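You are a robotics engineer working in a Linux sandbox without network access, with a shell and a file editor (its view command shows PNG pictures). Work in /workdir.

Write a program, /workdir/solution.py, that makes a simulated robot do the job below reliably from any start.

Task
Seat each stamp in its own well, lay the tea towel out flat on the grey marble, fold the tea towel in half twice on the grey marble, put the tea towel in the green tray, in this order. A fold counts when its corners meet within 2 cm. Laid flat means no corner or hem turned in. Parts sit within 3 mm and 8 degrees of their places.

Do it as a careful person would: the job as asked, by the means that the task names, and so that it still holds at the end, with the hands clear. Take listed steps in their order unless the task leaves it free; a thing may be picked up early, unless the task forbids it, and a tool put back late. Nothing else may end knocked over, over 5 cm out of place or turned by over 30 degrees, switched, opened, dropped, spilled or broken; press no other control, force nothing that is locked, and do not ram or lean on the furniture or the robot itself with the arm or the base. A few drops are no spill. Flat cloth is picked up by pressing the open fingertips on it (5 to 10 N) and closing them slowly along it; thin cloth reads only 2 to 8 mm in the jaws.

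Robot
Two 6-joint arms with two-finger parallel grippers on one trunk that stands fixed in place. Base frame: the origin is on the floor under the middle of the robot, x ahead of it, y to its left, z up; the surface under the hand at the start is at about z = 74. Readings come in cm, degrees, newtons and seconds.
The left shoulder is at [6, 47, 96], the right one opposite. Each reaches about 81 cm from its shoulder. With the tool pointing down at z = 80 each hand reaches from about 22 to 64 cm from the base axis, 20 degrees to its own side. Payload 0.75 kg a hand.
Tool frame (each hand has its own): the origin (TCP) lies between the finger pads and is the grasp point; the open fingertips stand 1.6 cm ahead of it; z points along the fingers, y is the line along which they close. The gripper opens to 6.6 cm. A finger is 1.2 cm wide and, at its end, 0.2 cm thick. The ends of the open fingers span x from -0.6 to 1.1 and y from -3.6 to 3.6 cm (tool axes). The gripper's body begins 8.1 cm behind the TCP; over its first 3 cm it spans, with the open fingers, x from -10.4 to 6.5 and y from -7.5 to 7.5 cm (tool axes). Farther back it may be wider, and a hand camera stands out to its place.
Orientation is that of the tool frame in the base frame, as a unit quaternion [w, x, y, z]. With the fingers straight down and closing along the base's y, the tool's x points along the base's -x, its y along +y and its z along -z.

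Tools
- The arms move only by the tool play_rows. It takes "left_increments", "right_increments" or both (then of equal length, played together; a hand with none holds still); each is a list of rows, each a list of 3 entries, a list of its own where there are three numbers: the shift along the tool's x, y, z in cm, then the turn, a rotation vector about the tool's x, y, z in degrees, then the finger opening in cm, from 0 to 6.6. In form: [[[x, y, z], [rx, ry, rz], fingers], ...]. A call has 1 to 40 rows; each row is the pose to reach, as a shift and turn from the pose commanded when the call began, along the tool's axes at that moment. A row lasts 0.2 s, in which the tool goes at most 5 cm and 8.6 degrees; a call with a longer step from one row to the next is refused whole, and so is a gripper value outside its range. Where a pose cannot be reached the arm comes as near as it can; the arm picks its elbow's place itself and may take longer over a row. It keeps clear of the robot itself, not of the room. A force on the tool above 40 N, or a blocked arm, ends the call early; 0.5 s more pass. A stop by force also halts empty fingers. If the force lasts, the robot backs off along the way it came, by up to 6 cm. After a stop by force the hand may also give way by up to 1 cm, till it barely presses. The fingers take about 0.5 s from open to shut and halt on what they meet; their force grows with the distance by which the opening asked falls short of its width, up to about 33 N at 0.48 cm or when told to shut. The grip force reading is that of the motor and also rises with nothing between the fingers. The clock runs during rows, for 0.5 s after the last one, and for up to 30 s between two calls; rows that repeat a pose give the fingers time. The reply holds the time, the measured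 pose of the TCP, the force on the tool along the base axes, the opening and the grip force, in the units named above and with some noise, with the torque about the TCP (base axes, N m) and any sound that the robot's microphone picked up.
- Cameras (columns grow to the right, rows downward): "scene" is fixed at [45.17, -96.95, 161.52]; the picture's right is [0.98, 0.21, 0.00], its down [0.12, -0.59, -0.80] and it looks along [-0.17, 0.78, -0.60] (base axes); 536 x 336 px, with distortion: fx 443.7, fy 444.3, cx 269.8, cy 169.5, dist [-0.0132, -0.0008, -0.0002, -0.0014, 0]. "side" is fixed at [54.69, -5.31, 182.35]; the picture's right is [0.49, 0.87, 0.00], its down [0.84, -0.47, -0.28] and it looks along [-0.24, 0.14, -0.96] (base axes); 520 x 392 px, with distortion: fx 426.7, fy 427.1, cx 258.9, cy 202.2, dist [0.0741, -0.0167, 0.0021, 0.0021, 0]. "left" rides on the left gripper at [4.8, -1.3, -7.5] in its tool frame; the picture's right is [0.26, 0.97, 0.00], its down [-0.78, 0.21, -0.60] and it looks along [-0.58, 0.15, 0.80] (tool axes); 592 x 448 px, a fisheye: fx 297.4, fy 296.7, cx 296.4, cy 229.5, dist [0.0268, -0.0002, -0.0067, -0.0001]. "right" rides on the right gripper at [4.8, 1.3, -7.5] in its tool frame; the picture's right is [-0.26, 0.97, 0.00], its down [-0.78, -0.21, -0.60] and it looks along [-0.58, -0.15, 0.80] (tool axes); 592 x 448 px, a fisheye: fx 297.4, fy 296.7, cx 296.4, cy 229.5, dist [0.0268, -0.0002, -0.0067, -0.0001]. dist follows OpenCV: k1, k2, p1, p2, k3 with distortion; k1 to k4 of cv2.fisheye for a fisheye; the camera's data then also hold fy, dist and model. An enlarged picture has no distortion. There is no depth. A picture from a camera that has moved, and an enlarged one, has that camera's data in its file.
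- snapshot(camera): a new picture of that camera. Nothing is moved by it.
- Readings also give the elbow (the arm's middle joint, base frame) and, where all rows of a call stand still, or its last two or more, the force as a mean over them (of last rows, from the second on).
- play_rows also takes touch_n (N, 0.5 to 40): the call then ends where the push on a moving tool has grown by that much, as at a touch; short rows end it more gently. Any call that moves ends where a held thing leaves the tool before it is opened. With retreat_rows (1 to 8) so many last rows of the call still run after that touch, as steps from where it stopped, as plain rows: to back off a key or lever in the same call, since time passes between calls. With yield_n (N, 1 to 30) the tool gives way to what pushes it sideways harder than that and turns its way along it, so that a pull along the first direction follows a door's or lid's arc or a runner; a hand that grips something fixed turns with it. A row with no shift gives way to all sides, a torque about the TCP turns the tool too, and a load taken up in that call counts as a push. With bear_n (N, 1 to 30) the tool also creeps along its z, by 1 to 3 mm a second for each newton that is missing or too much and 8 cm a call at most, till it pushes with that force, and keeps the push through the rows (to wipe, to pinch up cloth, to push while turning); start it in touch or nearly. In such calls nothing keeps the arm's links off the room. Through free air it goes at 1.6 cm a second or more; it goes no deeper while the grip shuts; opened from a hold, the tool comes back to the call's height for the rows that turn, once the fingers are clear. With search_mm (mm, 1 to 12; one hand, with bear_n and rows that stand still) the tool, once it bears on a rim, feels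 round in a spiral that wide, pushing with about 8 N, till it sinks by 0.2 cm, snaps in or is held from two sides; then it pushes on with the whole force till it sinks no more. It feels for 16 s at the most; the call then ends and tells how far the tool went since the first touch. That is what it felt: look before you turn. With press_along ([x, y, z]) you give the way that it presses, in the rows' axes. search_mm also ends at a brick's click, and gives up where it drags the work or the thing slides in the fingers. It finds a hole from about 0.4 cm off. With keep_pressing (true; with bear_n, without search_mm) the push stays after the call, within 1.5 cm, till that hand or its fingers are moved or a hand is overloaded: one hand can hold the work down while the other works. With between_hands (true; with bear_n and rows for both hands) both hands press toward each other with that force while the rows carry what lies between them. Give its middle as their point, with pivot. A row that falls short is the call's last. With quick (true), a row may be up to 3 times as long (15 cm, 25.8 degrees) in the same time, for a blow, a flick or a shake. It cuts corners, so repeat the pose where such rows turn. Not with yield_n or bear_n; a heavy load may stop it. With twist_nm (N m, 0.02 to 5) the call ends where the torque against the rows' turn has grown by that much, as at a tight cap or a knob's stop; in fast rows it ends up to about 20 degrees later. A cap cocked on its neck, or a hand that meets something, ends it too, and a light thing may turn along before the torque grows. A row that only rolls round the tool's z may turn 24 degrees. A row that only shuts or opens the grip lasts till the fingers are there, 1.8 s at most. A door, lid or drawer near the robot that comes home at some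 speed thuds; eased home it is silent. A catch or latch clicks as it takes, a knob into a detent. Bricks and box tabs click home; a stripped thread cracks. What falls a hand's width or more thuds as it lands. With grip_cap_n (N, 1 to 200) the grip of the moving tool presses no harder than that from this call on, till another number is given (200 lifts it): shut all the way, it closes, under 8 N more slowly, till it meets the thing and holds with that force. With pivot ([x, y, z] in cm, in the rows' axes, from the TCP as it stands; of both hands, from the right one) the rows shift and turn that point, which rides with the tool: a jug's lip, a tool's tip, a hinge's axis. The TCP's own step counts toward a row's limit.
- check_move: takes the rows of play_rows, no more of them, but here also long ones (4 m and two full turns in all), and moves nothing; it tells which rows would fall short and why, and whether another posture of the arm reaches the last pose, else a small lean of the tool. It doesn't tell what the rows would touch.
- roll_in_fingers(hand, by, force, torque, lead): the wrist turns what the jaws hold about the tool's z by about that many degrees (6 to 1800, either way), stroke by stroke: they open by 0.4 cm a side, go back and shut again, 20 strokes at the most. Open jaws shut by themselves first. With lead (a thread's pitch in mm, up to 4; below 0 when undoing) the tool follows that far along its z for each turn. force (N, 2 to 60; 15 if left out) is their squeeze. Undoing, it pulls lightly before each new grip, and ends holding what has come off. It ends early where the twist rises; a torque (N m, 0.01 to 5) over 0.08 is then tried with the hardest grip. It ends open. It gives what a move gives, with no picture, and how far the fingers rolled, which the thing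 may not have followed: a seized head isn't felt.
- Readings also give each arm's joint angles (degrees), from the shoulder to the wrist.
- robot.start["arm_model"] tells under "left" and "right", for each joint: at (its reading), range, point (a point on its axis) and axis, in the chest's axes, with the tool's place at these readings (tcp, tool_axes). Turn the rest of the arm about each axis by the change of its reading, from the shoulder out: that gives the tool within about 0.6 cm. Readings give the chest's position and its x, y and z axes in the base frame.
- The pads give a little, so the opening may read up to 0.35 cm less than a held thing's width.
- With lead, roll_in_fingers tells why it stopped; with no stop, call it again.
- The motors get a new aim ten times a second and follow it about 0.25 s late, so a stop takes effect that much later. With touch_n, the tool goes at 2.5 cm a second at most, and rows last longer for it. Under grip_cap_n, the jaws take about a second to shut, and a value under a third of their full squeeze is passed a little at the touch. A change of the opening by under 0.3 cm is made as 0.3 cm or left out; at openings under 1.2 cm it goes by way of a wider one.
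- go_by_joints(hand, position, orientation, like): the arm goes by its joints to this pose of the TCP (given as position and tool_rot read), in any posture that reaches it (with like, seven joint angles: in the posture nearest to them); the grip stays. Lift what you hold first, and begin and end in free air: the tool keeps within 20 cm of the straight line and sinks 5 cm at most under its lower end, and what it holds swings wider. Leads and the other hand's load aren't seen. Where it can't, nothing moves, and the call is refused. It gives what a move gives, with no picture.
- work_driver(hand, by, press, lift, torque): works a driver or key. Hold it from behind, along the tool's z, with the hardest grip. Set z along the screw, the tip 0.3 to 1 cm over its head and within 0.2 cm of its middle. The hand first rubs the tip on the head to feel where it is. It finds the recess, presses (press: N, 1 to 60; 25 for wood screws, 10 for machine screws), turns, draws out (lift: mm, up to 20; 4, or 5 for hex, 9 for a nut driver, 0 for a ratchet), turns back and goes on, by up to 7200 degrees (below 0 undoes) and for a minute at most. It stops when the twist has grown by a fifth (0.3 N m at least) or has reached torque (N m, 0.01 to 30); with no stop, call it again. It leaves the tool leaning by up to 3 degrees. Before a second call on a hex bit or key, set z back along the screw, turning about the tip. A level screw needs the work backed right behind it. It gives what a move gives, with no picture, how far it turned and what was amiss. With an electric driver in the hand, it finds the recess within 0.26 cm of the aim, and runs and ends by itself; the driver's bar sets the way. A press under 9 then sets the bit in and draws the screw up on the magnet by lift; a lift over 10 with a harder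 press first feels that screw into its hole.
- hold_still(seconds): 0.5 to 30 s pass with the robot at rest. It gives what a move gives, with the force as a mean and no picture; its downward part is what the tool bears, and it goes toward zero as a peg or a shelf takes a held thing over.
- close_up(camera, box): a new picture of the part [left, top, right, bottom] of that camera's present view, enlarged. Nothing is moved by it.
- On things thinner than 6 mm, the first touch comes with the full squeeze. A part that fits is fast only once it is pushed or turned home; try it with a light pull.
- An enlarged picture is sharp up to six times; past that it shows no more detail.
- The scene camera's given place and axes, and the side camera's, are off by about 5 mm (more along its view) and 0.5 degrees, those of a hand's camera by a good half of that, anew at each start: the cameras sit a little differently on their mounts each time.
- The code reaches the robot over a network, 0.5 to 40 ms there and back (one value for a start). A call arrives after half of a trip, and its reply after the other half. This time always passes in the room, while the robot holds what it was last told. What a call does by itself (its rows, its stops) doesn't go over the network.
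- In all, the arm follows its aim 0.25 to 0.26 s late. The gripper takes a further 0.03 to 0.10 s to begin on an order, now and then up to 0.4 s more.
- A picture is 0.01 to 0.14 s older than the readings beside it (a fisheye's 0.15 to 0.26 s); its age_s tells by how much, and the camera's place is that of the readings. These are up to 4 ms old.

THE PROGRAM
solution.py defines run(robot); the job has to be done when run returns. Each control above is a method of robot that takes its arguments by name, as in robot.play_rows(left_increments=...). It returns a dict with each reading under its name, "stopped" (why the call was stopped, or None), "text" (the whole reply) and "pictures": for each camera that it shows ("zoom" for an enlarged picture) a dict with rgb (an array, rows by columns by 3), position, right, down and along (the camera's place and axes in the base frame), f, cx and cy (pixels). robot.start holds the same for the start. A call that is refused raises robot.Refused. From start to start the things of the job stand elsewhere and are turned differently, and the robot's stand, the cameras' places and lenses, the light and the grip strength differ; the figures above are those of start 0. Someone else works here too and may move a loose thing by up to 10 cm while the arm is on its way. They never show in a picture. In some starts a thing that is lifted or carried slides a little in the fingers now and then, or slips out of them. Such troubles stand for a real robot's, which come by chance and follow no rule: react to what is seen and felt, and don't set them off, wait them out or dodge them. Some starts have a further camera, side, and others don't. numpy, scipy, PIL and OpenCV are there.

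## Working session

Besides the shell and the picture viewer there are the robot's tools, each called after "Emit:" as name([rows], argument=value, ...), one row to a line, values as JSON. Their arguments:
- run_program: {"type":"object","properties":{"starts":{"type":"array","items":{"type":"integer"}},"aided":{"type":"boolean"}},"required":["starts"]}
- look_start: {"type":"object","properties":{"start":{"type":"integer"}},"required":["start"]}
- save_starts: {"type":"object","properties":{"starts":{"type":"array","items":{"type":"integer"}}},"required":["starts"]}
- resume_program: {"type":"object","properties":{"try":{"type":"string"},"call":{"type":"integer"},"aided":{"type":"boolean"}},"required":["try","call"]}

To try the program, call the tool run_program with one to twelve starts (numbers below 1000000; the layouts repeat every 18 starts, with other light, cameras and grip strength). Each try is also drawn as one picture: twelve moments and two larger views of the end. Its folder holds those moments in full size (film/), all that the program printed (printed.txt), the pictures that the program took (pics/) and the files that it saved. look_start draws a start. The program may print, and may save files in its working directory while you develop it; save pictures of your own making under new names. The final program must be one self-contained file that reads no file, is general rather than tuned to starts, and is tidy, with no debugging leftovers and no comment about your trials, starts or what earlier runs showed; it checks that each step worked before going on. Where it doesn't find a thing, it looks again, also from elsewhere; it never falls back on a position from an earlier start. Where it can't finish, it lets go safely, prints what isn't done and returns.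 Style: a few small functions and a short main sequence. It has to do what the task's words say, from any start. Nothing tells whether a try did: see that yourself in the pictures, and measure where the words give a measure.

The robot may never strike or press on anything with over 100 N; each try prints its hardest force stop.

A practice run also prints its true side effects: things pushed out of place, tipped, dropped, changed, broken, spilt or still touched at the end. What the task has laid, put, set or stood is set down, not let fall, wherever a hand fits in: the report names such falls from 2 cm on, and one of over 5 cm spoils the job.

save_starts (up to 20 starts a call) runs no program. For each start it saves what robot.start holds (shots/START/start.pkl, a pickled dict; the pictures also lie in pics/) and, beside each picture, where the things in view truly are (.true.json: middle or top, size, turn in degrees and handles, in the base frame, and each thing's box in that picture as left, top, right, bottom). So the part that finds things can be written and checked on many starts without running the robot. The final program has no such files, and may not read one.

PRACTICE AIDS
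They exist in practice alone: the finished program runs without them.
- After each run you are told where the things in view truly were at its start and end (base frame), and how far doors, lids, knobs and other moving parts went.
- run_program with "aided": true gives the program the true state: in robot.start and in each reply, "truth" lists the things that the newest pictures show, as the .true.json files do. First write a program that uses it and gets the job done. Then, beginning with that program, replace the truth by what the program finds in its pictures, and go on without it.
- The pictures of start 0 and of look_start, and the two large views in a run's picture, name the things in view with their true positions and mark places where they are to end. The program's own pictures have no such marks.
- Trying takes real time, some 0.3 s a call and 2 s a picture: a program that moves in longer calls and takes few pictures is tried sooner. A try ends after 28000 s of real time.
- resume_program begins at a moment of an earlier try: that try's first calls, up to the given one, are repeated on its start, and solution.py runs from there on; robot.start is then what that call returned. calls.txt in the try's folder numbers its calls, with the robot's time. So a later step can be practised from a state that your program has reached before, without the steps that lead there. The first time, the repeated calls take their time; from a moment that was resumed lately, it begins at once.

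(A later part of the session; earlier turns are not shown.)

```bash
cd /workdir; cat dev/src/c_stamps.py; cat dev/src/g_run.py
```

```text
def colour_spots(picture):
    """Name and place of each patch that has a stamp's colour and about its size."""
    eye = picture["position"]
    points = grid(eye - 35, eye + 35, RIM, 5)
    label = tints(redraw(picture, points))
    spots = []
    for index, name in enumerate(STAMPS):
        parts, count = ndimage.label(ndimage.binary_opening(label == index, np.ones((3, 3))))
        for part in range(1, count + 1):
            patch = points[parts == part]
            if 2.5 < len(patch) / 25 < 30 and np.ptp(patch, axis=0).max() < 9 and norm(patch.mean(0) - eye) < 1.7 * (eye[2] - RIM):
                spots.append((name, patch.mean(0)))
    return spots


def holder_among(spots):
    """The pose of the holder that puts most wells at spots of their colours; None unless five are."""
    best, most = None, 4.0
    for (one, here), (two, there) in itertools.combinations(spots, 2):
        if one != two:
            turn = bearing(there - here) - bearing(np.subtract(STAMPS[two][2], STAMPS[one][2]))
            holder = np.r_[here - rz(turn).apply(at(STAMPS[one][2], 0)), wrap(turn), 0, 0]
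            score = sum(max(0, 1 - (norm(place - well_place(holder, name)) / 2) ** 2) for name, place in spots)
            if score > most:
                best, most = holder, score
    return best


def around(point, reach, height=STAMP_HEIGHT):
    return point[:3] + list(itertools.product((-reach, reach), (-reach, reach), (0, height)))


# ---------------------------------------------------------------- seating the stamps

STAMP_HAND = "right"
GRASP_HEIGHT = 3.3
CARRY_HEIGHT = WELL_FLOOR + STAMP_HEIGHT + 0.9


def view_from_above(arms, hand, point, height, spin=0, near=None):
    """A picture in which the point shows clear of the fingers; enlarged to what is near it, if that is given."""
    yaw = heading(hand, point) + spin
    place = at(point[:2] + 1.5 * way(yaw), height)
    turn = upright(hand, place, yaw)
    if norm(arms.goal(hand)[0] - place) > 25:
        arms.jump(hand, place, turn)
    else:
        arms.follow({hand: [(at(arms.goal(hand)[0], max(arms.goal(hand)[0][2], 84)), None, None), (place, turn, None)]})
    return arms.look(hand, near)


def measure_holder(arms, holder, empty):
    """Pose of the holder from a close look at its empty wells; None if it is not about there."""
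    picture = view_from_above(arms, STAMP_HAND, holder, 93, 0, around(holder, 10, 0))
    for _ in range(3):
        holder, fit = see_wells(picture, holder, empty, (2, 2, 0.02, 10, 0.01, 0.01))
    return holder if fit > 0.5 else None


def find_holder(arms, empty, last=None):
    """Pose of the holder: where it last was, or else sought along the worktop."""
    holder = None if last is None else measure_holder(arms, last, empty)
    for y in (-22, -8, -36, 6):
        if holder is None:
            rough = holder_among(colour_spots(view_from_above(arms, STAMP_HAND, vec(43, y), 99, 60)))
            holder = None if rough is None else measure_holder(arms, rough, empty)
    if holder is None:
        raise Trouble("the stamp holder was not found")
    return holder


def loose_stamps(arms, holder, wanted):
    """Rough places of the stamps on and about the board, from as many views as it takes to see the wanted one."""
    board, places = holder[:3] - [13, 0, 0], {}
    for offset, spin in (((0, 0), 0), ((0, -7), 60), ((4, 10), -30), ((12, 0), 0), ((0, -14), 0), ((-3, 16), 0)):
        spots = colour_spots(view_from_above(arms, STAMP_HAND, board[:2] + offset, 99, spin))
        for name, place in sorted(spots, key=lambda spot: norm(spot[1] - board)):
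            if norm(place - well_place(holder, name)) > 2.5 and np.abs(place - board).max() < 21:
                places.setdefault(name, place)
        if wanted in places:
            break
    return places


def measure_stamp(arms, name, place):
    """Pose of a standing stamp from a close look."""
    for _ in range(2):
        guess = vec(*place[:2], BOARD, 0, 0, 0)
        picture = view_from_above(arms, STAMP_HAND, place, 85.5, 0, around(guess, 4))
        place, fit = see_stamp(picture, name, guess, (3, 3, 1, 30, 1, 1), any_turn=True)
        if fit > 0.5 and norm((place - guess)[:2]) < 1.5:
            if abs(place[2] - BOARD) < 0.45 and norm(place[4:]) < 4:
                place = see_stamp(picture, name, vec(*place[:2], BOARD, place[3], 0, 0), (1, 1, 0.01, 10, 0.01, 0.01))[0]
            return place
        if fit < 0.3:
            break
    raise Trouble(f"the {name} stamp was not seen standing where it was expected")


def grasp_turn(name, stamp, holder):
    """How to take the stamp so that the hand also reaches the well with the stamp lined up."""
    well, period = well_place(holder, name), STAMPS[name][1]
    twist = wrap(holder[3] - stamp[3], period)
    twists = (0, 30, -30) if period == 1 else (twist, twist - np.sign(twist) * period)
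    for lean, spin, twist in itertools.product((0, 10, 15, 20, 25, 30), (0, 25, -25, 50, -50), twists):
        placing = tool(heading(STAMP_HAND, well) + spin, lean)
        taking = rz(-twist) * placing
        poses = [(at(place, z), turn) for place, turn in ((stamp, taking), (well, placing)) for z in (78, 85)]
        if all(room(STAMP_HAND, *pose) > 6 and inverse(STAMP_HAND, *pose)[4] > 15 for pose in poses):
            return taking, twist
    raise Trouble(f"the {name} stamp is out of reach")


def take_stamp(arms, name, stamp, turn):
    """Grip the knob and lift the stamp clear of the others; gives the tool's pose at the grip."""
    hand, knob = STAMP_HAND, stamp[:3] + [0, 0, GRASP_HEIGHT]
    arms.follow({hand: [(knob + [0, 0, 5], turn, 3.8), (knob + [0, 0, 3.2], None, None)]})
    if not arms.sink(hand, knob):
        raise Trouble(f"the fingers met something over the {name} stamp")
    arms.fingers(hand, 3.0, 2.4, 0, 0)
    grasp = arms.pose(hand)
    if abs(arms.gap(hand) - 2 * KNOB) > 0.5 or not arms.move(hand, at(knob, CARRY_HEIGHT + GRASP_HEIGHT), step=1.5):
        raise Trouble(f"the {name} stamp did not stay in the fingers")
    return grasp


def ridden(pose, old, new):
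    """Pose of a thing after the tool that holds it has gone from one pose to another."""
    turn = new[1] * old[1].inv()
    whole = turn * Rot.from_rotvec(np.radians([pose[4], pose[5], 0])) * rz(pose[3])
    up = whole.apply([0, 0, 1])
    tilt = np.arccos(np.clip(up[2], -1, 1)) * unit([-up[1], up[0], 0])
    spin = bearing((Rot.from_rotvec(-tilt) * whole).apply([1, 0, 0]))
    return np.r_[new[0] + turn.apply(pose[:3] - old[0]), spin, np.degrees(tilt[:2])]


def tool_for(pose, held, point, spin):
    """Pose of the tool that stands a thing, seen at a pose with the tool at held, upright at a point."""
    turn = rz(spin) * Rot.from_rotvec(-np.radians([pose[4], pose[5], 0]))
    return point + turn.apply(held[0] - pose[:3]), turn * held[1]


def inspect_held(arms, name, stamp, held, twist, well):
    """Carry the stamp to where it hides its well from the camera, and see how it sits in the fingers."""
    hand = STAMP_HAND
    point, turn = tool_for(stamp, held, at(well, CARRY_HEIGHT), twist)
    sight = carried(arms.camera(hand), arms.pose(hand), (point, turn))["position"] - at(well, CARRY_HEIGHT)
    point = point + at(sight, 0) * (CARRY_HEIGHT - WELL_FLOOR) / sight[2]
    arms.follow({hand: [(at(arms.goal(hand)[0], point[2]), None, None), (point, turn, None)]}, step=2)
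    arms.wait()
    guess, held = ridden(stamp, held, arms.pose(hand)), arms.pose(hand)
    if arms.gap(hand) < KNOB:
        raise Trouble(f"the {name} stamp slipped out of the fingers")
    return (*see_stamp(arms.look(hand, around(guess, 3.2)), name, guess, (1, 1, 0.2, 10, 0.5, 0.5), fingers=held), held)


def press_home(arms, seat, turn):
    """Lower the held stamp until the tool is at seat. False if it meets something above that."""
    hand, hover = STAMP_HAND, seat + [0, 0, RIM - WELL_FLOOR + 0.35]
    arms.move(hand, seat + [0, 0, 4.5], turn)
    if arms.sink(hand, hover) and arms.lower_onto(hand, hover, turn):
        arms.shift(hand, seat - hover - [0, 0, 0.25], step=0.3)
    return arms.pose(hand)[0][2] < seat[2] + 0.45 and arms.gap(hand) > KNOB


def let_go_stamp(arms):
    arms.fingers(STAMP_HAND, 2.4, 3.2, 3.2)
    arms.shift(STAMP_HAND, vec(0, 0, 5), step=1.5)
    arms.fingers(STAMP_HAND, OPEN)


def seat_stamp(arms, name, stamp, holder, spare):
    """Put a stamp into its well; if it will not go in, stand it at the spare place."""
    hand, well = STAMP_HAND, well_place(holder, name)
    turn, twist = grasp_turn(name, stamp, holder)
    taken = held = take_stamp(arms, name, stamp, turn)
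    for _ in range(2):
        stamp, fit, held = inspect_held(arms, name, stamp, held, twist, well)
        twist = wrap(holder[3] - stamp[3], STAMPS[name][1])
        if fit > 0.5 and press_home(arms, *tool_for(stamp, held, at(well, WELL_FLOOR), twist)):
            return let_go_stamp(arms)
    point = at(spare, BOARD + GRASP_HEIGHT)
    arms.follow({hand: [(at(arms.goal(hand)[0], held[0][2]), None, None), (at(point, held[0][2]), taken[1], None),
                        (point + [0, 0, 3], None, None)]})
    arms.sink(hand, point - [0, 0, 0.3])
    raise Trouble(f"the {name} stamp did not go into its well")


def is_seated(arms, name, holder):
    guess = np.r_[at(well_place(holder, name), WELL_FLOOR), holder[3:]]
    picture = view_from_above(arms, STAMP_HAND, guess, 86, 0, around(guess, 3.5))
    stamp, fit = see_stamp(picture, name, guess, (1, 1, 1, 10, 1, 1), sunk=True)
    return fit > 0.5 and norm((stamp - guess)[:2]) < 0.45 and stamp[2] < WELL_FLOOR + 0.5 and norm(stamp[4:]) < 6


def seat_stamps(arms):
    """Seat every stamp; gives the names of those that are not."""
    todo, places, first, holder = list(STAMPS), {}, {}, None
    for name in list(STAMPS) * 4:
        if name not in todo:
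            continue
        holder = find_holder(arms, todo, holder)
        try:
            if name not in places:
                places = {**places, **loose_stamps(arms, holder, name)}
            stamp = measure_stamp(arms, name, places.pop(name, well_place(holder, name)))
            seat_stamp(arms, name, stamp, holder, first.setdefault(name, stamp))
            if is_seated(arms, name, holder):
                todo.remove(name)
        except Trouble as trouble:
            print(f"{trouble}; looking again")
            let_go_stamp(arms)
            holder = None
    return todo
# ---------------------------------------------------------------- the job

def fold_and_put_away(arms, site):
    """One go at the towel, from however it lies; gives what is then still amiss."""
    amiss = []

    def check(crooked, fold):
        if crooked and arms.read["time"] < PATIENCE:
            raise Trouble(f"the {fold} fold came out crooked")
        amiss.extend([f"a neat {fold} fold"] * int(crooked))
    half, facing, hem = fold_across(arms, site, spread(arms, site))
    check(half.misfit(WIDTH, LENGTH / 2) > 2.0, "first")
    packet = fold_along(arms, site, half, facing, hem)
    check(packet.misfit(LENGTH / 2, WIDTH / 2) > 1.6, "second")
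    put_in_tray(arms, site, packet)
    return amiss


def put_towel_away(arms):
    """Spread the towel, fold it and lay it in the tray, anew if a step fails; gives what is not done."""
    site = Site(arms)
    for _ in range(5):
        try:
            return fold_and_put_away(arms, site)
        except (Trouble, arms.robot.Refused) as trouble:
            print(trouble)
            set_down(arms, site)
        if arms.read["time"] > LAST_ROUND:
            break
    return ["the towel"]


def run(robot):
    arms, stamps, towel = Arms(robot), ["the stamps"], ["the towel"]
    try:
        calibrate(arms)
        stamps = [f"the {name} stamp" for name in seat_stamps(arms)]
        towel = put_towel_away(arms)
    except (Trouble, robot.Refused) as trouble:
        print(trouble)
    for hand in HANDS:
        arms.fingers(hand, OPEN, OPEN)
        arms.park(hand)
    print("not done: " + ", ".join(stamps + towel) if stamps + towel else "done")
```

```bash
cd /workdir; ls runs/084_start218; for s in 218 219 150 230; do echo "=== $s"; cat runs/084_start$s/log.txt | cut -c1-200 | tail -40; done
```

```text
calls.txt
film
film.png
log.txt
pics
printed.txt
solution.py
=== 218
the oblong stamp did not stay in the fingers; looking again
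the stamp holder was not found
not done: the stamps, the towel
=== 219
the oblong stamp did not go into its well; looking again
the stamp holder was not found
not done: the stamps, the towel
=== 150
the six-sided stamp was not seen standing where it was expected; looking again
the oblong stamp was not seen standing where it was expected; looking again
the fingers met something over the six-sided stamp; looking again
   note: 332.6 play_rows ['stopped in row 3 (right hand): the force on the tool passed its limit at 40 N (the readings are from after the stop); the commanded pose is now the measured one']
the oblong stamp was not seen standing where it was expected; looking again
the stamp holder was not found
not done: the stamps, the towel
=== 230
[568s/904] take_corner left (np.float64(0.82), 1, 24)
[588s/984] trail [[51.7,22.4,105.0],[35.9,25.0,74.1],[23.8,-1.8,74.1],[50.7,27.1,75.4]] 0.3 top 105.8
[598s/1021] come_down right spot [27.6  2.1] yaw 66 z miss 1.0
[607s/1053] pinch right spot [27.6  2.1] miss [-0.1 -0.   0.1] lean 1 w 3.4 gap 0.26 roll -0.1 nearest c2 4.2 
[608s/1057] lift True [0.24] [[51.8,22.4,104.9],[36.2,25.5,74.1],[25.2,-1.3,77.6],[51.4,27.7,75.6]] 0.28 top 105.8
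[615s/1088] stretch 45.5 [0.22, 0.24] [[27.4,39.9,107.4],[26.9,5.6,81.9],[27.9,-10.5,108.0],[27.1,22.9,81.3]] 0.22 top 108.7
[623s/1123] carry_edge [[53.1,39.2,78.0],[28.6,5.7,74.1],[53.0,-10.5,75.4],[28.5,23.0,74.1]] 0.55 top 78.8
[626s/1136] let_go right [[53.3,39.2,78.0],[28.6,5.9,74.1],[54.4,-10.9,75.5],[28.6,23.0,74.1]] 0.55 top 78.8
[642s/1194] come_down right spot [30.6  6.2] yaw 48 z miss 0.4
[647s/1213] pinch right spot [30.6  6.2] miss [-0.1  0.1  0.1] lean 3 w 3.9 gap 0.24 roll 0.18 nearest c1 1.0 
[648s/1218] lift True [0.24] [[53.3,39.3,77.9],[29.9,5.5,76.4],[53.0,-11.1,75.7],[28.8,23.2,74.1]] 0.56 top 78.7
[648s/1218] take_corner right (np.float64(0.75), -1, 48)
[648s/1218] take_long_edge True
[656s/1249] stretch 40.9 [0.19, 0.22] [[48.6,33.5,107.2],[50.2,-8.3,106.8],[51.1,-10.6,78.4],[48.9,33.3,76.5]] 0.11 top 108.4
[658s/1255] carry_edge [[59.8,34.4,106.1],[61.1,-6.8,106.7],[63.8,-9.4,78.8],[62.8,34.3,76.7]] 0.14 top 108.4
[661s/1265] carry_edge [[34.1,34.5,83.8],[35.7,-6.7,83.1],[59.4,-8.7,74.5],[60.5,34.9,74.2]] 0.83 top 84.6
[663s/1270] carry_edge [[26.7,32.2,75.9],[29.1,-9.2,75.6],[58.1,-10.2,74.3],[57.5,34.2,74.2]] 0.96 top 76.9
[667s/1277] let_go left right [[26.3,33.8,74.1],[27.5,-9.2,74.1],[58.1,-10.2,74.3],[57.5,34.2,74.2]] 0.98 top 75.3
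[677s/1291] survey sides [43.26 30.75 42.9  30.64] misfit 0.5 12.04 hem 1 [[26.3,33.8,74.1],[27.5,-9.2,74.1],[58.1,-10.2,74.3],[57.5,34.2,74.2]] 0.98 top 75.3
     skew -2.02
[692s/1305] slide right [29.57  6.01] [ 0.  -1.2] [[26.1,33.7,74.1],[27.8,-10.0,74.1],[58.5,-10.1,74.4],[57.2,34.0,74.2]] 0.98 top 75.0
[702s/1319] survey sides [42.69 30.83 42.67 31.05] misfit 0.66 12.27 hem 1 [[26.1,33.7,74.1],[27.8,-10.0,74.1],[58.5,-10.1,74.4],[57.2,34.0,74.2]] 0.98 top 75.0
     line [29.21 12.53] [55.89 13.02] 16
[733s/1388] pinch right spot [29.2 12.5] miss [0.7 0.9 0.5] lean 33 w 3.4 gap 0.22 roll 0.36 nearest c0 19.9 
[733s/0] pinch left spot [55.9 13. ] miss [ 0.3 -0.7  0.3] lean 12 w 3.4 gap 0.24 roll -0.14 nearest c3 19.6 [[27.7,33.2,74.1],[27.1,-6.9,74.1],[57.9,-8.7,74.3],[58.8,31.7,74.2]]
[734s/1393] lift True [0.22, 0.24] [[27.4,33.1,74.1],[27.1,-6.9,74.1],[58.0,-8.7,74.2],[58.8,31.7,74.2]] 0.9 top 75.8
[752s/1468] let_go left right [[26.5,-7.9,74.6],[27.1,-7.9,74.7],[27.3,23.8,74.1],[27.3,23.0,74.5]] 0.5 top 75.5
[759s/1477] see_folded sides [31.28 20.82 31.33 20.65] misfit 1.25 [[26.5,-7.9,74.6],[27.1,-7.9,74.7],[27.3,23.8,74.1],[27.3,23.0,74.5]] 0.5 top 75.5 MAX 31.7 01/23 0.6 0.9 03/12 30.9 31.7
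[765s/1486] see_folded right band
     line [30.11  7.87] [47.11  7.85] 0
[788s/1573] pinch right spot [30.1  7.9] miss [1.  1.  0.3] lean 19 w 6.4 gap 0.67 roll 0.47 nearest c3 12.3 
[788s/0] pinch left spot [47.1  7.9] miss [ 0.4 -0.8  0.2] lean 2 w 6.4 gap 0.35 roll -0.09 nearest c3 23.5 [[26.2,-4.0,74.5],[26.7,-4.1,74.6],[28.3,21.5,74.1],[28.4,20.8,74.4]]
[789s/1581] lift True [0.46, 0.34] [[26.4,-4.3,74.5],[26.9,-4.4,74.6],[28.2,21.3,74.1],[28.0,20.0,74.4]] 0.39 top 77.6
[809s/1668] let_go left right [[27.7,1.3,74.3],[24.8,1.4,74.1],[24.5,0.5,74.2],[25.8,0.5,75.0]] 0.27 top 76.1
[816s/1677] see_folded sides [20.65 16.64 20.73 16.34] misfit 1.19 [[27.7,1.3,74.3],[24.8,1.4,74.1],[24.5,0.5,74.2],[25.8,0.5,75.0]] 0.27 top 76.1 MAX 3.3 01/23 2.9 1.5 03/12 2.2 1.0
[821s/1684] find_tray (array([40.66, 49.26]), 3.2519404888153076) None None
[829s/1702] lift True [0.3] [[28.7,1.3,74.3],[25.7,1.2,74.1],[25.7,0.4,74.1],[27.1,0.4,74.9]] 0.25 top 78.2
    end [[50.6,43.2,74.5],[51.0,42.0,74.5],[51.7,42.2,75.0],[51.6,43.8,75.5]] 76.6 MAX 2.1 01/23 1.3 1.7 03/12 1.5 0.9
   tray  None
not done: the oblong stamp, the three-sided stamp
```

```bash
cd /workdir; cat dev/src/b_stampsee.py; cat dev/driver.py; cat dev/embed.py
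```

```text
# ---------------------------------------------------------------- seeing stamps and wells

def ring(rx, ry_, count=24, start=0):
    return way(start + np.arange(count) * 360 / count).T * [rx, ry_]


# name: outline of the foot as it lies in its well, the turn after which it looks the same, the well in the holder
STAMPS = {
    "oblong": (ring(1.71, 2.99, 4, 45), 180, (-2.8, -6.4)),
    "three-sided": (ring(2.485, 2.485, 3), 120, (-3.1, 6.2)),
    "round": (ring(1.75, 1.75), 1, (2.7, 7.5)),
    "square": (ring(2.205, 2.205, 4, 45), 90, (2.7, 2.5)),
    "six-sided": (ring(1.95, 1.95, 6, 30), 60, (2.7, -2.5)),
    "oval": (ring(2.17, 1.355), 180, (2.7, -7.5)),
    "diamond": (ring(1.68, 2.58, 4), 180, (-2.8, 0)),
}
# logarithms of red and of blue over green, in shade and in glare
TINTS = {
    "oblong": [(0.44, 0.1), (0.25, 0.13)],
    "three-sided": [(0.55, -0.8), (0.4, -0.58)],
    "round": [(0.9, -0.1), (0.7, -0.03)],
    "square": [(-0.37, 0.4)],
    "six-sided": [(0.18, -0.95), (0.0, -0.55)],
    "oval": [(-0.46, -0.45), (-0.35, -0.33)],
    "diamond": [(0.37, 0.52)],
    "other": [(0, 0), (0.08, -0.06), (0.19, -0.2), (0.3, -0.17), (0.25, -0.38), (-0.58, 0.1)],
}
BOARD, RIM, WELL_FLOOR = TABLE + 1.0, TABLE + 2.7, TABLE + 1.8
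FOOT, STAMP_HEIGHT, KNOB, CLEARANCE = 1.18, 4.27, 1.05, 0.1


def tints(rgb):
    """Which of TINTS each pixel has; -1 where it is too dark or too glaring to tell."""
    smooth = cv2.GaussianBlur(np.asarray(rgb), (0, 0), 0.8)
    level = np.log(smooth + np.float32(10))
    brightest = smooth.max(2)
    chroma = (level[..., ::2] - level[..., 1:2]) * np.interp(brightest, (200, 245), (1, 1.4))[..., None]
    label = np.argmin([np.min([norm(chroma - np.float32(tint)) for tint in shades], 0) for shades in TINTS.values()], 0)
    plain = label == len(STAMPS)
    return np.where((brightest < np.where(plain, 70, 35)) | (plain & (brightest > 250) & (smooth.min(2) < 215)), -1, label)


def prism(outline, *heights):
    return np.vstack([np.c_[outline, np.full(len(outline), z)] for z in heights])


def stamp_solids(name, sunk=False):
    knob = np.vstack([prism(ring(KNOB, KNOB), FOOT, STAMP_HEIGHT - 0.2), prism(ring(KNOB - 0.15, KNOB - 0.15), STAMP_HEIGHT)])
    return [prism(STAMPS[name][0], RIM - WELL_FLOOR if sunk else 0, FOOT), knob]


def well_rim(name):
    """The opening of a well, in the holder's frame."""
    foot, _, centre = STAMPS[name]
    sides = np.roll(foot, -1, 0) - foot
    outward = sides[:, ::-1] * [1, -1] / norm(sides)[:, None]
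    before = np.roll(outward, 1, 0)
    return prism(foot + centre + CLEARANCE * (outward + before) / (1 + (outward * before).sum(1))[:, None], 0)


def placed(points, pose):
    """Points of a thing at a pose: x, y, z, turn about the vertical, tilts about x and y."""
    return (Rot.from_rotvec(np.radians([pose[4], pose[5], 0])) * rz(pose[3])).apply(points) + pose[:3]


def outside(picture, solids, pose, spots):
    """How many pixels each spot lies outside of the thing's silhouette."""
    depths = []
    for solid in solids:
        corners = project(picture, placed(solid, pose))
        hull = corners[cv2.convexHull(np.float32(corners), returnPoints=False).ravel()]
        sides = np.roll(hull, -1, 0) - hull
        outward = sides[:, ::-1] * [1, -1] / np.maximum(norm(sides), 1e-9)[:, None]
        depths.append((spots @ outward.T - (hull * outward).sum(1)).max(1))
    return np.min(depths, 0)


def outline(mask, hidden=None):
    """Pixels along the edge of a mask, but for those where something may cover it."""
    spots = np.vstack([np.zeros((0, 2), int)] + [c[:, 0] for c in cv2.findContours(
        np.uint8(mask), cv2.RETR_EXTERNAL, cv2.CHAIN_APPROX_NONE)[0]])
    hidden = np.pad((np.zeros_like(mask) if hidden is None else hidden)[1:-1, 1:-1], 1, constant_values=True)
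    spots = spots[cv2.dilate(np.uint8(hidden), np.ones((7, 7)))[spots[:, 1], spots[:, 0]] == 0]
    return spots[::max(1, len(spots) // 250)].astype(float)


def fit_outline(picture, solids, spots, guesses, freedom):
    """The pose at which the silhouette runs along the spots, and the share of them that it then meets."""
    if len(spots) < 20:
        return guesses[0], 0.0
    pixel = (guesses[0][:3] - picture["position"]) @ picture["along"] / picture["f"]

    def misses(pose):
        return (outside(picture, solids, pose, spots) + 0.5) * pixel

    def refined(guess, pose, tolerances):
        for tolerance in tolerances:
            trust = 1 / np.sqrt(1 + (misses(pose) / tolerance) ** 2)
            pose = least_squares(lambda p: np.r_[trust * misses(p), 0.1 * (p - guess) / freedom], pose, max_nfev=3).x
        return pose

    guess, pose = min(((g, refined(g, g, (1, 0.3))) for g in guesses), key=lambda c: np.minimum(np.abs(misses(c[1])), 0.2).sum())
    pose = refined(guess, pose, (0.15, 0.07, 0.04, 0.03))
    return pose, np.mean(np.abs(misses(pose)) < max(0.07, 1.2 * pixel))


def patch_near(picture, mask, point, reach):
    """The parts of a mask that come within some cm of the sight line to a point."""
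    spot = project(picture, point)
    rows, columns = np.indices(mask.shape)
    near = np.hypot(columns - spot[0], rows - spot[1]) < reach * picture["f"] / ((point - picture["position"]) @ picture["along"])
    parts = ndimage.label(ndimage.binary_opening(mask, np.ones((3, 3))))[0]
    sizes = np.bincount(parts[near], minlength=parts.max() + 1)
    sizes[0] = 0
    return (sizes > 0.15 * sizes.max())[parts]


def see_stamp(picture, name, guess, freedom, any_turn=False, sunk=False, fingers=None):
    """Pose of a stamp near a guess, and how well it fits the picture; fingers is the tool's pose if it holds it."""
    label, own = tints(picture["rgb"]), list(STAMPS).index(name)
    mask = patch_near(picture, label == own, guess[:3] + vec(0, 0, 1.5), 2.5)
    hidden = np.uint8(ndimage.binary_opening((label != own) & (label != len(STAMPS)), np.ones((5, 5))))
    if sunk and mask.any():
        brightness = picture["rgb"].max(2)
        mask = ndimage.binary_opening(mask & (brightness > 0.55 * np.median(brightness[mask])), np.ones((3, 3)))
        hidden[label < 0] = 0
    if fingers is not None:
        behind = [[0.75, -6, 1.75], [0.75, 6, 1.75], [0, 6, -3], [0, -6, -3]]
        cv2.fillPoly(hidden, [np.int32(project(picture, fingers[0] + fingers[1].apply(behind)))], 1)
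    turns = np.arange(0, STAMPS[name][1], 30) if any_turn else [0]
    return fit_outline(picture, stamp_solids(name, sunk), outline(mask, hidden > 0),
                       [guess + vec(0, 0, 0, turn, 0, 0) for turn in turns], vec(*freedom))


def well_place(holder, name):
    return placed(at(STAMPS[name][2], 0), holder)


def see_wells(picture, holder, names, freedom):
    """Pose of the holder from the rims of these empty wells, and how well they fit the picture."""
    label = tints(picture["rgb"])
    level = np.log(cv2.GaussianBlur(np.asarray(picture["rgb"]), (0, 0), 0.8) + np.float32(10))
    spots = []
    for name in names:
        rim, centre = well_rim(name), at(STAMPS[name][2], 0)
        inner, outer = (cv2.fillPoly(np.zeros(label.shape, np.uint8), [np.int32(project(picture, placed(
            rim + grow * (rim - centre) / norm(rim - centre)[:, None], holder)))], 1) > 0 for grow in (0.3, 0.8))
        wood = outer & ~inner & (label == len(STAMPS))
        if wood.sum() > 50:
            unlike = level - np.median(level[wood], 0)
            hole = outer & ((unlike.mean(2) < -0.3) | (np.ptp(unlike, axis=2) > 0.22))
            hole = patch_near(picture, ndimage.binary_closing(hole, np.ones((3, 3))), well_place(holder, name), 1)
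            spots.append(outline(hole, ~outer))
    return fit_outline(picture, [well_rim(name) for name in names], np.vstack([np.zeros((0, 2))] + spots), [holder], vec(*freedom))

def run(robot):
    if 'truth' not in robot.start: return main.run(robot)
    quiet(); r=Counting(robot); watch_cloth()
    def wrap_(name,before=None,after=None):
        f=getattr(main,name)
        def g(*a,**k):
            ARMS[0]=a[0]
            if before: before(*a)
            out=f(*a,**k)
            if after: after(out,*a)
            return out
        setattr(main,name,g)
    wrap_('calibrate')
    wrap_('seat_stamps',after=lambda out,a:print(f'[{a.read["time"]:.0f}s] stamps left',out))
    def line(a,site,near,far,*x):
        SP.update(left=(far,x[1]),right=(near,x[1])); print('     line',near,far,round(x[0]))
    SP=main.come_down.__closure__ and [c.cell_contents for f in [c.cell_contents for c in main.come_down.__closure__ if callable(c.cell_contents) and c.cell_contents.__name__=='cd'] for c in f.__closure__ if isinstance(c.cell_contents,dict)][0]
    wrap_('take_line',line)
    wrap_('fold_across',lambda a,site,t:print('     skew',round(t.skew(),2)))
    wrap_('put_in_tray',after=lambda out,a,*x:(st(a,'end'),tray(a)))
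    try: main.run(r)
    finally: sys.stdout.flush()
"""solution.py = the program with the practice logging built in (reads no file)"""
import sys
src=open('/workdir/dev/main.py').read(); dbg=open('/workdir/dev/dbg.py').read().replace("sys.path.insert(0,'/workdir/dev')\n",'')
driver=open(sys.argv[1] if len(sys.argv)>1 else '/workdir/dev/driver.py').read()
open('/workdir/solution.py','w').write(f"import sys,types\nmain=types.ModuleType('main'); sys.modules['main']=main\nexec({src!r},main.__dict__)\nmain.HOOK=[None]\n"+dbg+driver)
```

```bash
cd /workdir; for s in 218 219 150 230; do echo "=== $s"; ls runs/084_start$s/pics | wc -l; ls runs/084_start$s/pics | tail -14 | tr '\n' ' '; echo; done; head -12 runs/084_start230/log.txt | cut -c1-200; cat dev/lab.py; cat dev/src/a_core.py
```

```text
=== 218
126
310_right.json 310_right.png 313_zoom.json 313_zoom.png 316_right.json 316_right.png 319_zoom.json 319_zoom.png 322_right.json 322_right.png 326_zoom.json 326_zoom.png 329_right.json 329_right.png 
=== 219
112
286_zoom.json 286_zoom.png 289_right.json 289_right.png 292_zoom.json 292_zoom.png 295_right.json 295_right.png 298_right.json 298_right.png 302_zoom.json 302_zoom.png 305_right.json 305_right.png 
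=== 150
162
375_zoom.json 375_zoom.png 378_right.json 378_right.png 382_zoom.json 382_zoom.png 385_right.json 385_right.png 388_right.json 388_right.png 391_zoom.json 391_zoom.png 394_right.json 394_right.png 
=== 230
212
565_zoom.json 565_zoom.png 568_zoom.json 568_zoom.png 593_zoom.json 593_zoom.png 598_zoom.json 598_zoom.png 622_zoom.json 622_zoom.png 627_zoom.json 627_zoom.png 638_zoom.json 638_zoom.png 
the oblong stamp was not seen standing where it was expected; looking again
the square stamp did not go into its well; looking again
the oblong stamp was not seen standing where it was expected; looking again
the three-sided stamp was not seen standing where it was expected; looking again
the oblong stamp was not seen standing where it was expected; looking again
the three-sided stamp was not seen standing where it was expected; looking again
the three-sided stamp was not seen standing where it was expected; looking again
[522s] stamps left ['oblong', 'three-sided']
[533s/821] find_tray (array([40.67, 49.29]), 3.270493745803833) None None
[542s/836] survey sides [24.13 10.92 24.65 11.05] misfit 14.83 14.36 hem -1 [[41.9,9.3,74.1],[48.7,23.0,74.1],[36.9,34.3,74.1],[35.0,26.7,74.5]] 0.2 top 81.6
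[556s/856] come_down left spot [43.7 11.3] yaw 104 z miss 0.5
[567s/898] pinch left spot [43.7 11.3] miss [0.1 0.1 0.2] lean 1 w 3.4 gap 0.26 roll 0.37 nearest c0 1.8 
import sys,cv2,numpy as np
sys.path.insert(0,'/workdir/dev'); from mont import mont
ims=[]
for f in sys.argv[3:]:
    im=cv2.imread(f)[...,::-1].copy(); im=cv2.resize(im,None,fx=float(sys.argv[2]),fy=float(sys.argv[2]),interpolation=cv2.INTER_CUBIC); cv2.putText(im,f.split('start')[1].split('/')[0]+'/'+f.split('/')[-1][:3],(2,14),0,0.5,(255,0,0),2); ims.append(im)
mont(ims,cols=int(sys.argv[1]))
"""Seat the biscuit stamps, then spread, fold and put away the tea towel.

Lengths are in cm, angles in degrees, and places in the robot's base frame.
"""
import itertools
from collections import namedtuple

import cv2
import numpy as np
from scipy import ndimage
from scipy.optimize import least_squares, minimize
from scipy.spatial.transform import Rotation as Rot

TABLE = 74.0
HANDS = ("left", "right")
OTHER = {"left": "right", "right": "left"}
SIGN = {"left": -1, "right": 1}
SHOULDER = {"left": np.array([6.0, 47, 96]), "right": np.array([6.0, -47, 96])}
UPPER_ARM, FOREARM, HAND, CRANK = 30.58, 30.0, 19.97, 11.25
LIMITS = np.array([[-175, 175], [-104, 70], [CRANK + 26, 178], [-175, 175], [-105, 126], [-175, 175]])
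FINGERTIP = 1.65
OPEN = 6.6


class Trouble(Exception):
    """A step did not work out."""


# ---------------------------------------------------------------- geometry

def vec(*values):
    return np.array(values, float)


def unit(v):
    return np.asarray(v, float) / max(np.linalg.norm(v), 1e-9)


def norm(v):
    return np.linalg.norm(v, axis=-1)


def wrap(angle, period=360):
    return (angle + period / 2) % period - period / 2


def bearing(v):
    return np.degrees(np.arctan2(v[1], v[0]))


def way(angle):
    return vec(np.cos(np.radians(angle)), np.sin(np.radians(angle)))


def at(point, z):
    return vec(point[0], point[1], z)


def rz(angle):
    return Rot.from_rotvec([0, 0, np.radians(angle)])


def ry(angle):
    return Rot.from_rotvec([0, np.radians(angle), 0])


def tool(yaw, lean=0, toward=None):
    """Fingers down with the camera looking along yaw, then tipped by lean to point toward a bearing."""
    toward = yaw if toward is None else toward
    return rz(toward) * ry(-lean) * rz(yaw - toward) * ry(180)


def heading(hand, point):
    return bearing(np.asarray(point)[:2] - SHOULDER[hand][:2])


def forward(hand, q):
    """Pose of the tool for six joint angles."""
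    s = SIGN[hand]
    base = rz(s * q[0])
    fore = base * ry(q[1] + q[2])
    turn = fore * rz(s * q[3]) * ry(q[4]) * rz(s * q[5])
    elbow = SHOULDER[hand] + (base * ry(q[1] + CRANK)).apply([0, 0, UPPER_ARM])
    return elbow + fore.apply([0, 0, FOREARM]) + turn.apply([0, 0, HAND]), turn


def inverse(hand, point, turn, near=None):
    """Joint angles for a pose of the tool, with the wrist as near to a given posture as it can be."""
    s = SIGN[hand]
    wrist = point - turn.apply([0, 0, HAND]) - SHOULDER[hand]
    span, swing = norm(wrist), bearing(wrist)
    tip = np.degrees(np.arctan2(norm(wrist[:2]), wrist[2]))
    inner, outer = (np.degrees(np.arccos(np.clip((a * a + span * span - b * b) / (2 * a * span), -1, 1)))
                    for a, b in ((UPPER_ARM, FOREARM), (FOREARM, UPPER_ARM)))
    rest = (rz(swing) * ry(tip + outer)).inv() * turn
    along = rest.apply([0, 0, 1])
    roll, bend = bearing(along), np.degrees(np.arccos(np.clip(along[2], -1, 1)))
    postures = []
    for r, b in ((roll, bend), (wrap(roll + 180), -bend)):
        spin = bearing(((rz(r) * ry(b)).inv() * rest).apply([1, 0, 0]))
        postures.append(vec(s * swing, tip - inner - CRANK, inner + outer + CRANK, s * r, b, s * spin))
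    return min(postures, key=lambda q: abs(q[3]) if near is None else np.abs(q - near)[3:].sum())


def room(hand, point, turn):
    """How many degrees the tightest joint has left at this pose."""
    q = inverse(hand, point, turn)
    return min((q - LIMITS[:, 0]).min(), (LIMITS[:, 1] - q).min())


def upright(hand, point, yaw=None, least=0, toward=None):
    """The most upright turn of the tool with which the hand reaches the point; it leans from the shoulder unless told otherwise."""
    toward = heading(hand, point) if toward is None else toward
    turns = [tool(toward if yaw is None else yaw, lean, toward) for lean in np.arange(least, 120, 2)]
    return next((turn for turn in turns if room(hand, point, turn) >= 5), turns[0])


def droop(q, sense):
    """How far short of their commands friction and weight leave joints that last moved in this sense."""
    levers = np.sin(np.radians([q[1] + CRANK, q[1] + q[2], q[1] + q[2] + q[4]]))
    rising = vec(-0.16, 0.7 * levers[0] - 0.2, -0.15, -0.06, -0.15, -0.22)
    falling = vec(0.16, 0.25 + levers @ [1.65, 1.2, 0.3], 0.75, 0.06, 0.3, 0.22)
    return (rising + falling + sense * (rising - falling)) / 2


# ---------------------------------------------------------------- the robot

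class Arms:
    """The robot, driven by the true poses of its tools rather than by the motors' readings."""

    def __init__(self, robot):
        self.robot, self.read = robot, dict(robot.start)
        self.error = {h: np.zeros(12) for h in HANDS}
        self.grip = {h: OPEN for h in HANDS}
        self.sense = {h: np.zeros(6) for h in HANDS}
        self.sent, self.aim, self.moving = {}, {}, False
        for hand in HANDS:
            self.forget_aim(hand)

    def motor_pose(self, hand):
        w, x, y, z = self.read[hand + "_tool_rot"]
        return vec(*self.read[hand + "_position"]), Rot.from_quat([x, y, z, w])

    def motor_joints(self, hand):
        return inverse(hand, *self.motor_pose(hand), np.delete(self.read[hand + "_joint angles"], 2))

    def joints(self, hand):
        return self.motor_joints(hand) + self.error[hand][:6]

    def pose(self, hand):
        return forward(hand, self.joints(hand))

    def goal(self, hand):
        return forward(hand, self.aim[hand])

    def gap(self, hand):
        return self.read[hand + "_finger_gap"]

    def forget_aim(self, hand):
        """The robot has dropped its command for the place where the hand now is."""
        self.sent[hand], self.aim[hand] = self.motor_joints(hand), self.joints(hand)

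    def recover_aim(self, hand):
        """Tell the robot's present command from where the hand hangs after a move through free air."""
        self.aim[hand] = self.joints(hand)
        self.sent[hand] = self.motor_joints(hand) - droop(self.aim[hand], self.sense[hand])

    def call(self, control, **arguments):
        reply = getattr(self.robot, control)(**arguments)
        self.read.update(reply)
        self.moving = control != "hold_still"
        return reply

    def wait(self, seconds=0.5):
        self.call("hold_still", seconds=seconds)

    def command(self, hand, q, before):
        """Motor angles that bring the joints from before to q."""
        change = q - before
        self.sense[hand] = np.where(np.abs(change) > 0.02, np.sign(change), self.sense[hand])
        return q - self.error[hand][:6] - droop(q, self.sense[hand])

    def send(self, rows, **options):
        """Play rows of motor angles and opening. False if the robot stopped early."""
        table = {h: np.vstack([np.r_[self.sent[h], self.grip[h]], rows[h]]) for h in rows}
        parts, pace = 1, 3 if options.get("quick") else 1
        for hand, t in table.items():
            poses = [forward(hand, q) for q in t]
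            steps = [max(norm(b[0] - a[0]) / 4.4, np.degrees((a[1].inv() * b[1]).magnitude()) / 7.6) for a, b in zip(poses, poses[1:])]
            parts = np.maximum(parts, np.maximum(steps, np.abs(np.diff(t, axis=0)).max(1) / 15) / pace)
        ticks = np.r_[0, np.cumsum(np.ceil(parts))]
        for first in np.arange(0, ticks[-1], 40):
            now = np.arange(first + 1, min(first + 40, ticks[-1]) + 1)
            increments = {}
            for hand, t in table.items():
                origin, axes = forward(hand, self.sent[hand])
                increments[hand + "_increments"] = played = []
                for row in np.transpose([np.interp(now, ticks, column) for column in t.T]):
                    point, turn = forward(hand, row)
                    played.append([axes.inv().apply(point - origin).tolist(),
                                   np.degrees((axes.inv() * turn).as_rotvec()).tolist(), float(np.clip(row[6], 0, OPEN))])
                self.sent[hand], self.grip[hand] = row[:6], row[6]
            reply = self.call("play_rows", **increments, **options)
            cut = bool(reply["stopped"]) or "out of reach" in reply["text"]
            if cut or "bear_n" in options:
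                for hand in rows:
                    self.forget_aim(hand)
            if cut:
                return False
        return True

    def follow(self, paths, step=2.5, **options):
        """Take the hands together along straight lines through (point, turn, opening); None keeps a value."""
        last = {h: (*self.goal(h), self.grip[h]) for h in paths}
        rows = {h: [] for h in paths}
        for stage in zip(*paths.values()):
            ends = {h: [old if new is None else new for new, old in zip(stop, last[h])] for h, stop in zip(paths, stage)}
            swings = {h: (last[h][1].inv() * ends[h][1]).as_rotvec() for h in paths}
            count = int(np.ceil(max(max(norm(ends[h][0] - last[h][0]) / step, np.degrees(norm(swings[h])) / max(7, 1.6 * step), 0.5)
                                    for h in paths)))
            for hand, share in itertools.product(paths, np.arange(1, count + 1) / count):
                (p0, turn, g0), (p1, _, g1) = last[hand], ends[hand]
                q = inverse(hand, p0 + share * (p1 - p0), turn * Rot.from_rotvec(share * swings[hand]), self.aim[hand])
                rows[hand].append(np.r_[self.command(hand, q, self.aim[hand]), g0 + share * (g1 - g0)])
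                self.aim[hand] = q
            last = ends
        return self.send(rows, **options)

    def move(self, hand, point=None, turn=None, grip=None, **options):
        return self.follow({hand: [(point, turn, grip)]}, **options)

    def shift(self, hand, by, **options):
        return self.move(hand, self.goal(hand)[0] + by, **options)

    def fingers(self, hand, *openings, **options):
        return self.send({hand: [np.r_[self.sent[hand], g] for g in openings]}, **options)

    def jump(self, hand, point, turn):
        """Go through free air by the joints, which also changes the arm's posture where needed."""
        q = inverse(hand, point, turn)
        motors = self.command(hand, q, self.joints(hand))
        position, axes = forward(hand, motors)
        try:
            reply = self.call("go_by_joints", hand=hand, position=position.tolist(),
                              orientation=np.roll(axes.as_quat(), 1).tolist(), like=np.insert(motors, 2, 0).tolist())
        except self.robot.Refused:
            return self.move(hand, point, turn)
        self.sent[hand], self.aim[hand] = motors, q
        if reply["stopped"]:
            self.forget_aim(hand)
        return not reply["stopped"]

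    def sink(self, hand, point, give=0.55):
        """Go down to a point in stages. False if the hand is held up on the way."""
        start = self.goal(hand)[0]
        stages = max(1, int(np.ceil(norm(point - start) / 1.8)))
        for share in np.arange(1, stages + 1) / stages:
            if not self.move(hand, start + share * (point - start), step=0.7) or self.pose(hand)[0][2] > self.goal(hand)[0][2] + give:
                return False
        return True

    def lower_onto(self, hand, point, turn, within=0.05, tries=3):
        """Come down to a point from just above it, anew and corrected until the hand is really there."""
        aim, back = point, at(0.6 * way(heading(hand, point) + 135), 1.6)
        for _ in range(tries):
            if not self.follow({hand: [(aim + back, turn, None), (aim + back / 3, None, None), (aim, None, None)]}, step=0.9):
                return False
            miss = point - self.pose(hand)[0]
            if norm(miss * [1, 1, 0.2]) < within:
                break
            aim = aim + 0.8 * miss
        return True

    def park(self, hand):
        point = vec(26, -58 * SIGN[hand], 104)
        self.jump(hand, point, upright(hand, point))

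    def look(self, hand, around=None):
        """A picture from a hand's camera, with its true place; enlarged to the given points, if any."""
        if self.moving:
            self.wait()
        if around is None:
            picture = self.robot.snapshot(camera=hand)["pictures"][hand]
        else:
            spots = project(self.camera(hand), around)
            size = vec(*self.robot.start["pictures"][hand]["rgb"].shape[1::-1])
            box = np.r_[np.clip(spots.min(0), 0, size - 40), np.clip(spots.max(0), 40, size)]
            picture = self.robot.close_up(camera=hand, box=box.tolist())["pictures"]["zoom"]
        return corrected(dict(picture, rgb=brightened(picture["rgb"])), hand, self.motor_joints(hand), self.error[hand])

    def camera(self, hand):
        """Where the hand's camera now is, without taking a picture."""
        first = Arms(self.robot).motor_pose(hand)
        picture = carried(self.robot.start["pictures"][hand], first, self.motor_pose(hand))
        return corrected(picture, hand, self.motor_joints(hand), self.error[hand])


# ---------------------------------------------------------------- cameras

def brightened(rgb):
    """The picture as it is, or smoothed and scaled up if the camera gave it far too little light."""
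    level = np.percentile(rgb, 75)
    return rgb if level > 70 else np.uint8(np.minimum(cv2.GaussianBlur(np.float32(rgb), (0, 0), 1) * 160 / max(level, 1), 255))


def carried(camera, old, new):
    """The camera after the frame that it rides on has gone from one pose to another."""
    turn = new[1] * old[1].inv()
    axes = {name: turn.apply(vec(*camera[name])) for name in ("right", "down", "along")}
    return dict(camera, position=new[0] + turn.apply(camera["position"] - old[0]), **axes)


def corrected(camera, hand, q, error):
    """A hand camera's true place, given the errors of the six joints and of its mount."""
    point, turn = forward(hand, q + error[:6])
    true = point + turn.apply(error[6:9]), turn * Rot.from_rotvec(np.radians(error[9:]))
    return carried(camera, forward(hand, q), true)


def project(camera, points):
    """Pixels at which points show."""
    offset = np.asarray(points, float) - camera["position"]
    x, y, z = (offset @ camera[name] for name in ("right", "down", "along"))
    k = camera.get("dist")
    if camera.get("model") == "fisheye":
        r = np.hypot(x, y) + 1e-9
        t = np.minimum(np.arctan2(r, z), 1.4)
        bent = t * np.polyval([*k[::-1], 1], t * t) / r
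        u, v = x * bent, y * bent
    else:
        u, v = x / np.maximum(z, 1e-3), y / np.maximum(z, 1e-3)
        if k is not None:
            r2 = np.minimum(u * u + v * v, 1)
            g = np.polyval([k[4], k[1], k[0], 1], r2)
            u, v = u * g + 2 * k[2] * u * v + k[3] * (r2 + 2 * u * u), v * g + k[2] * (r2 + 2 * v * v) + 2 * k[3] * u * v
    return np.stack([camera["f"] * u + camera["cx"], camera.get("fy", camera["f"]) * v + camera["cy"]], -1)


def grid(low, high, z, scale):
    """Points of a level plane: rows run along x and columns along y, scale to the cm."""
    x, y = np.meshgrid(np.arange(low[0], high[0], 1 / scale), np.arange(low[1], high[1], 1 / scale), indexing="ij")
    return np.dstack([x, y, np.full_like(x, z)])


def redraw(camera, points):
    """The colours that the picture shows at a grid of points; black outside of it."""
    spots = project(camera, points).astype(np.float32)
    return cv2.remap(np.asarray(camera["rgb"]), spots[..., 0], spots[..., 1], cv2.INTER_LINEAR)


def blueness(rgb):
    return np.log((rgb[..., 2] + 8.0) / (rgb[..., 0] + 8.0))


# ---------------------------------------------------------------- calibration

CALIBRATION_VIEWS = [(32, 4, 93, 0, 0), (42, 10, 94, 85, 0), (50, 5, 96, 0, 30),
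                     (44, 9, 90, -85, 10), (36, 12, 101, 40, 0), (46, 0, 92, -40, 20)]


def table_marks(picture):
    """Distinct spots in the grain of the worktop: their places and their looks."""
    centre = picture["position"]
    points = grid(centre - 30, centre + 30, TABLE, 8)
    rgb = redraw(picture, points)
    grey = np.log(rgb.mean(2, dtype=np.float32) + 10)
    grain = np.uint8(np.clip(128 + 700 * (cv2.GaussianBlur(grey, (0, 0), 1) - cv2.GaussianBlur(grey, (0, 0), 10)), 0, 255))
    plain = (rgb.min(2) > 40) & (np.abs(blueness(rgb)) < 0.7) & (norm((points - centre)[..., :2]) < 1.7 * (centre[2] - TABLE))
    sift = cv2.SIFT_create(1500, contrastThreshold=0.015)
    found = sift.detect(grain, cv2.erode(np.uint8(plain), np.ones((13, 13))))
    marks, looks = sift.compute(grain, [cv2.KeyPoint(*spot, size, 0, 0, octave)
                                        for spot, size, octave in {(m.pt, m.size, m.octave) for m in found}])
    return points[0, 0] + np.reshape([[m.pt[1] / 8, m.pt[0] / 8, 0] for m in marks], (-1, 3)), looks


def same_marks(first, second):
    """Places of the marks that two pictures share."""
    (here, a), (there, b) = first, second
    if min(len(here), len(there)) < 5:
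        return here[:0], there[:0]
    unlike = (a * a).sum(1)[:, None] + (b * b).sum(1) - 2 * a @ b.T
    unlike[norm(here[:, None] - there) > 7] = 1e9
    best, two = unlike.argmin(1), np.partition(unlike, 1, axis=1)
    sure = (two[:, 0] < 0.55 * two[:, 1]) & (two[:, 1] < 1e9) & (unlike.argmin(0)[best] == np.arange(len(best)))
    return here[sure], there[best[sure]]


def fit_errors(views):
    """Joint and mount errors of both arms that make all views agree, and how many marks then do."""
    pairs = [(i, j, *same_marks(views[i][3], views[j][3])) for i, j in itertools.combinations(range(len(views)), 2)]
    spread = np.tile([1.5, 1, 1, 4, 2, 4] + [0.3] * 6, 2)

    def misses(errors):
        seen = [(picture, corrected(picture, hand, q, errors.reshape(2, 12)[HANDS.index(hand)])) for hand, q, picture, _ in views]
        turns = [np.linalg.solve(*([c["right"], c["down"], c["along"]] for c in pair)) for pair in seen]

        def on_table(i, marks):
            rays, eye = (marks - seen[i][0]["position"]) @ turns[i], seen[i][1]["position"]
            return eye[:2] + rays[:, :2] * (TABLE - eye[2]) / rays[:, 2:]
        return np.vstack([on_table(i, a) - on_table(j, b) for i, j, a, b in pairs])

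    errors = np.zeros(24)
    for tolerance in (3, 1.5, 0.7, 0.3, 0.15, 0.1, 0.1):
        trust = 1 / np.sqrt(1 + (norm(misses(errors)) / tolerance) ** 2)[:, None]
        errors = least_squares(lambda e: np.r_[(trust * misses(e)).ravel(), 0.3 * e / spread], errors, max_nfev=3).x
    return errors.reshape(2, 12), int((norm(misses(errors)) < 0.25).sum())


def calibrate(arms):
    """Learn how the tools truly stand, from views of the worktop in varied postures."""
    views = []
    arms.park("right")
    for extra in (0, 8):
        for hand in HANDS:
            for x, y, z, spin, lean in CALIBRATION_VIEWS:
                point = vec(x, -SIGN[hand] * (y + extra) + 8, z + extra / 2)
                arms.jump(hand, point, upright(hand, point, heading(hand, point) + spin, lean))
                picture = arms.look(hand)
                views.append((hand, arms.motor_joints(hand), picture, table_marks(picture)))
            arms.park(hand)
        errors, agreeing = fit_errors(views)
        if agreeing > 300:
            arms.error = dict(zip(HANDS, errors))
            for hand in HANDS:
                arms.aim[hand] = arms.joints(hand)
            return [corrected(picture, hand, q, arms.error[hand]) for hand, q, picture, _ in views]
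    raise Trouble("the hand cameras could not be calibrated")
```

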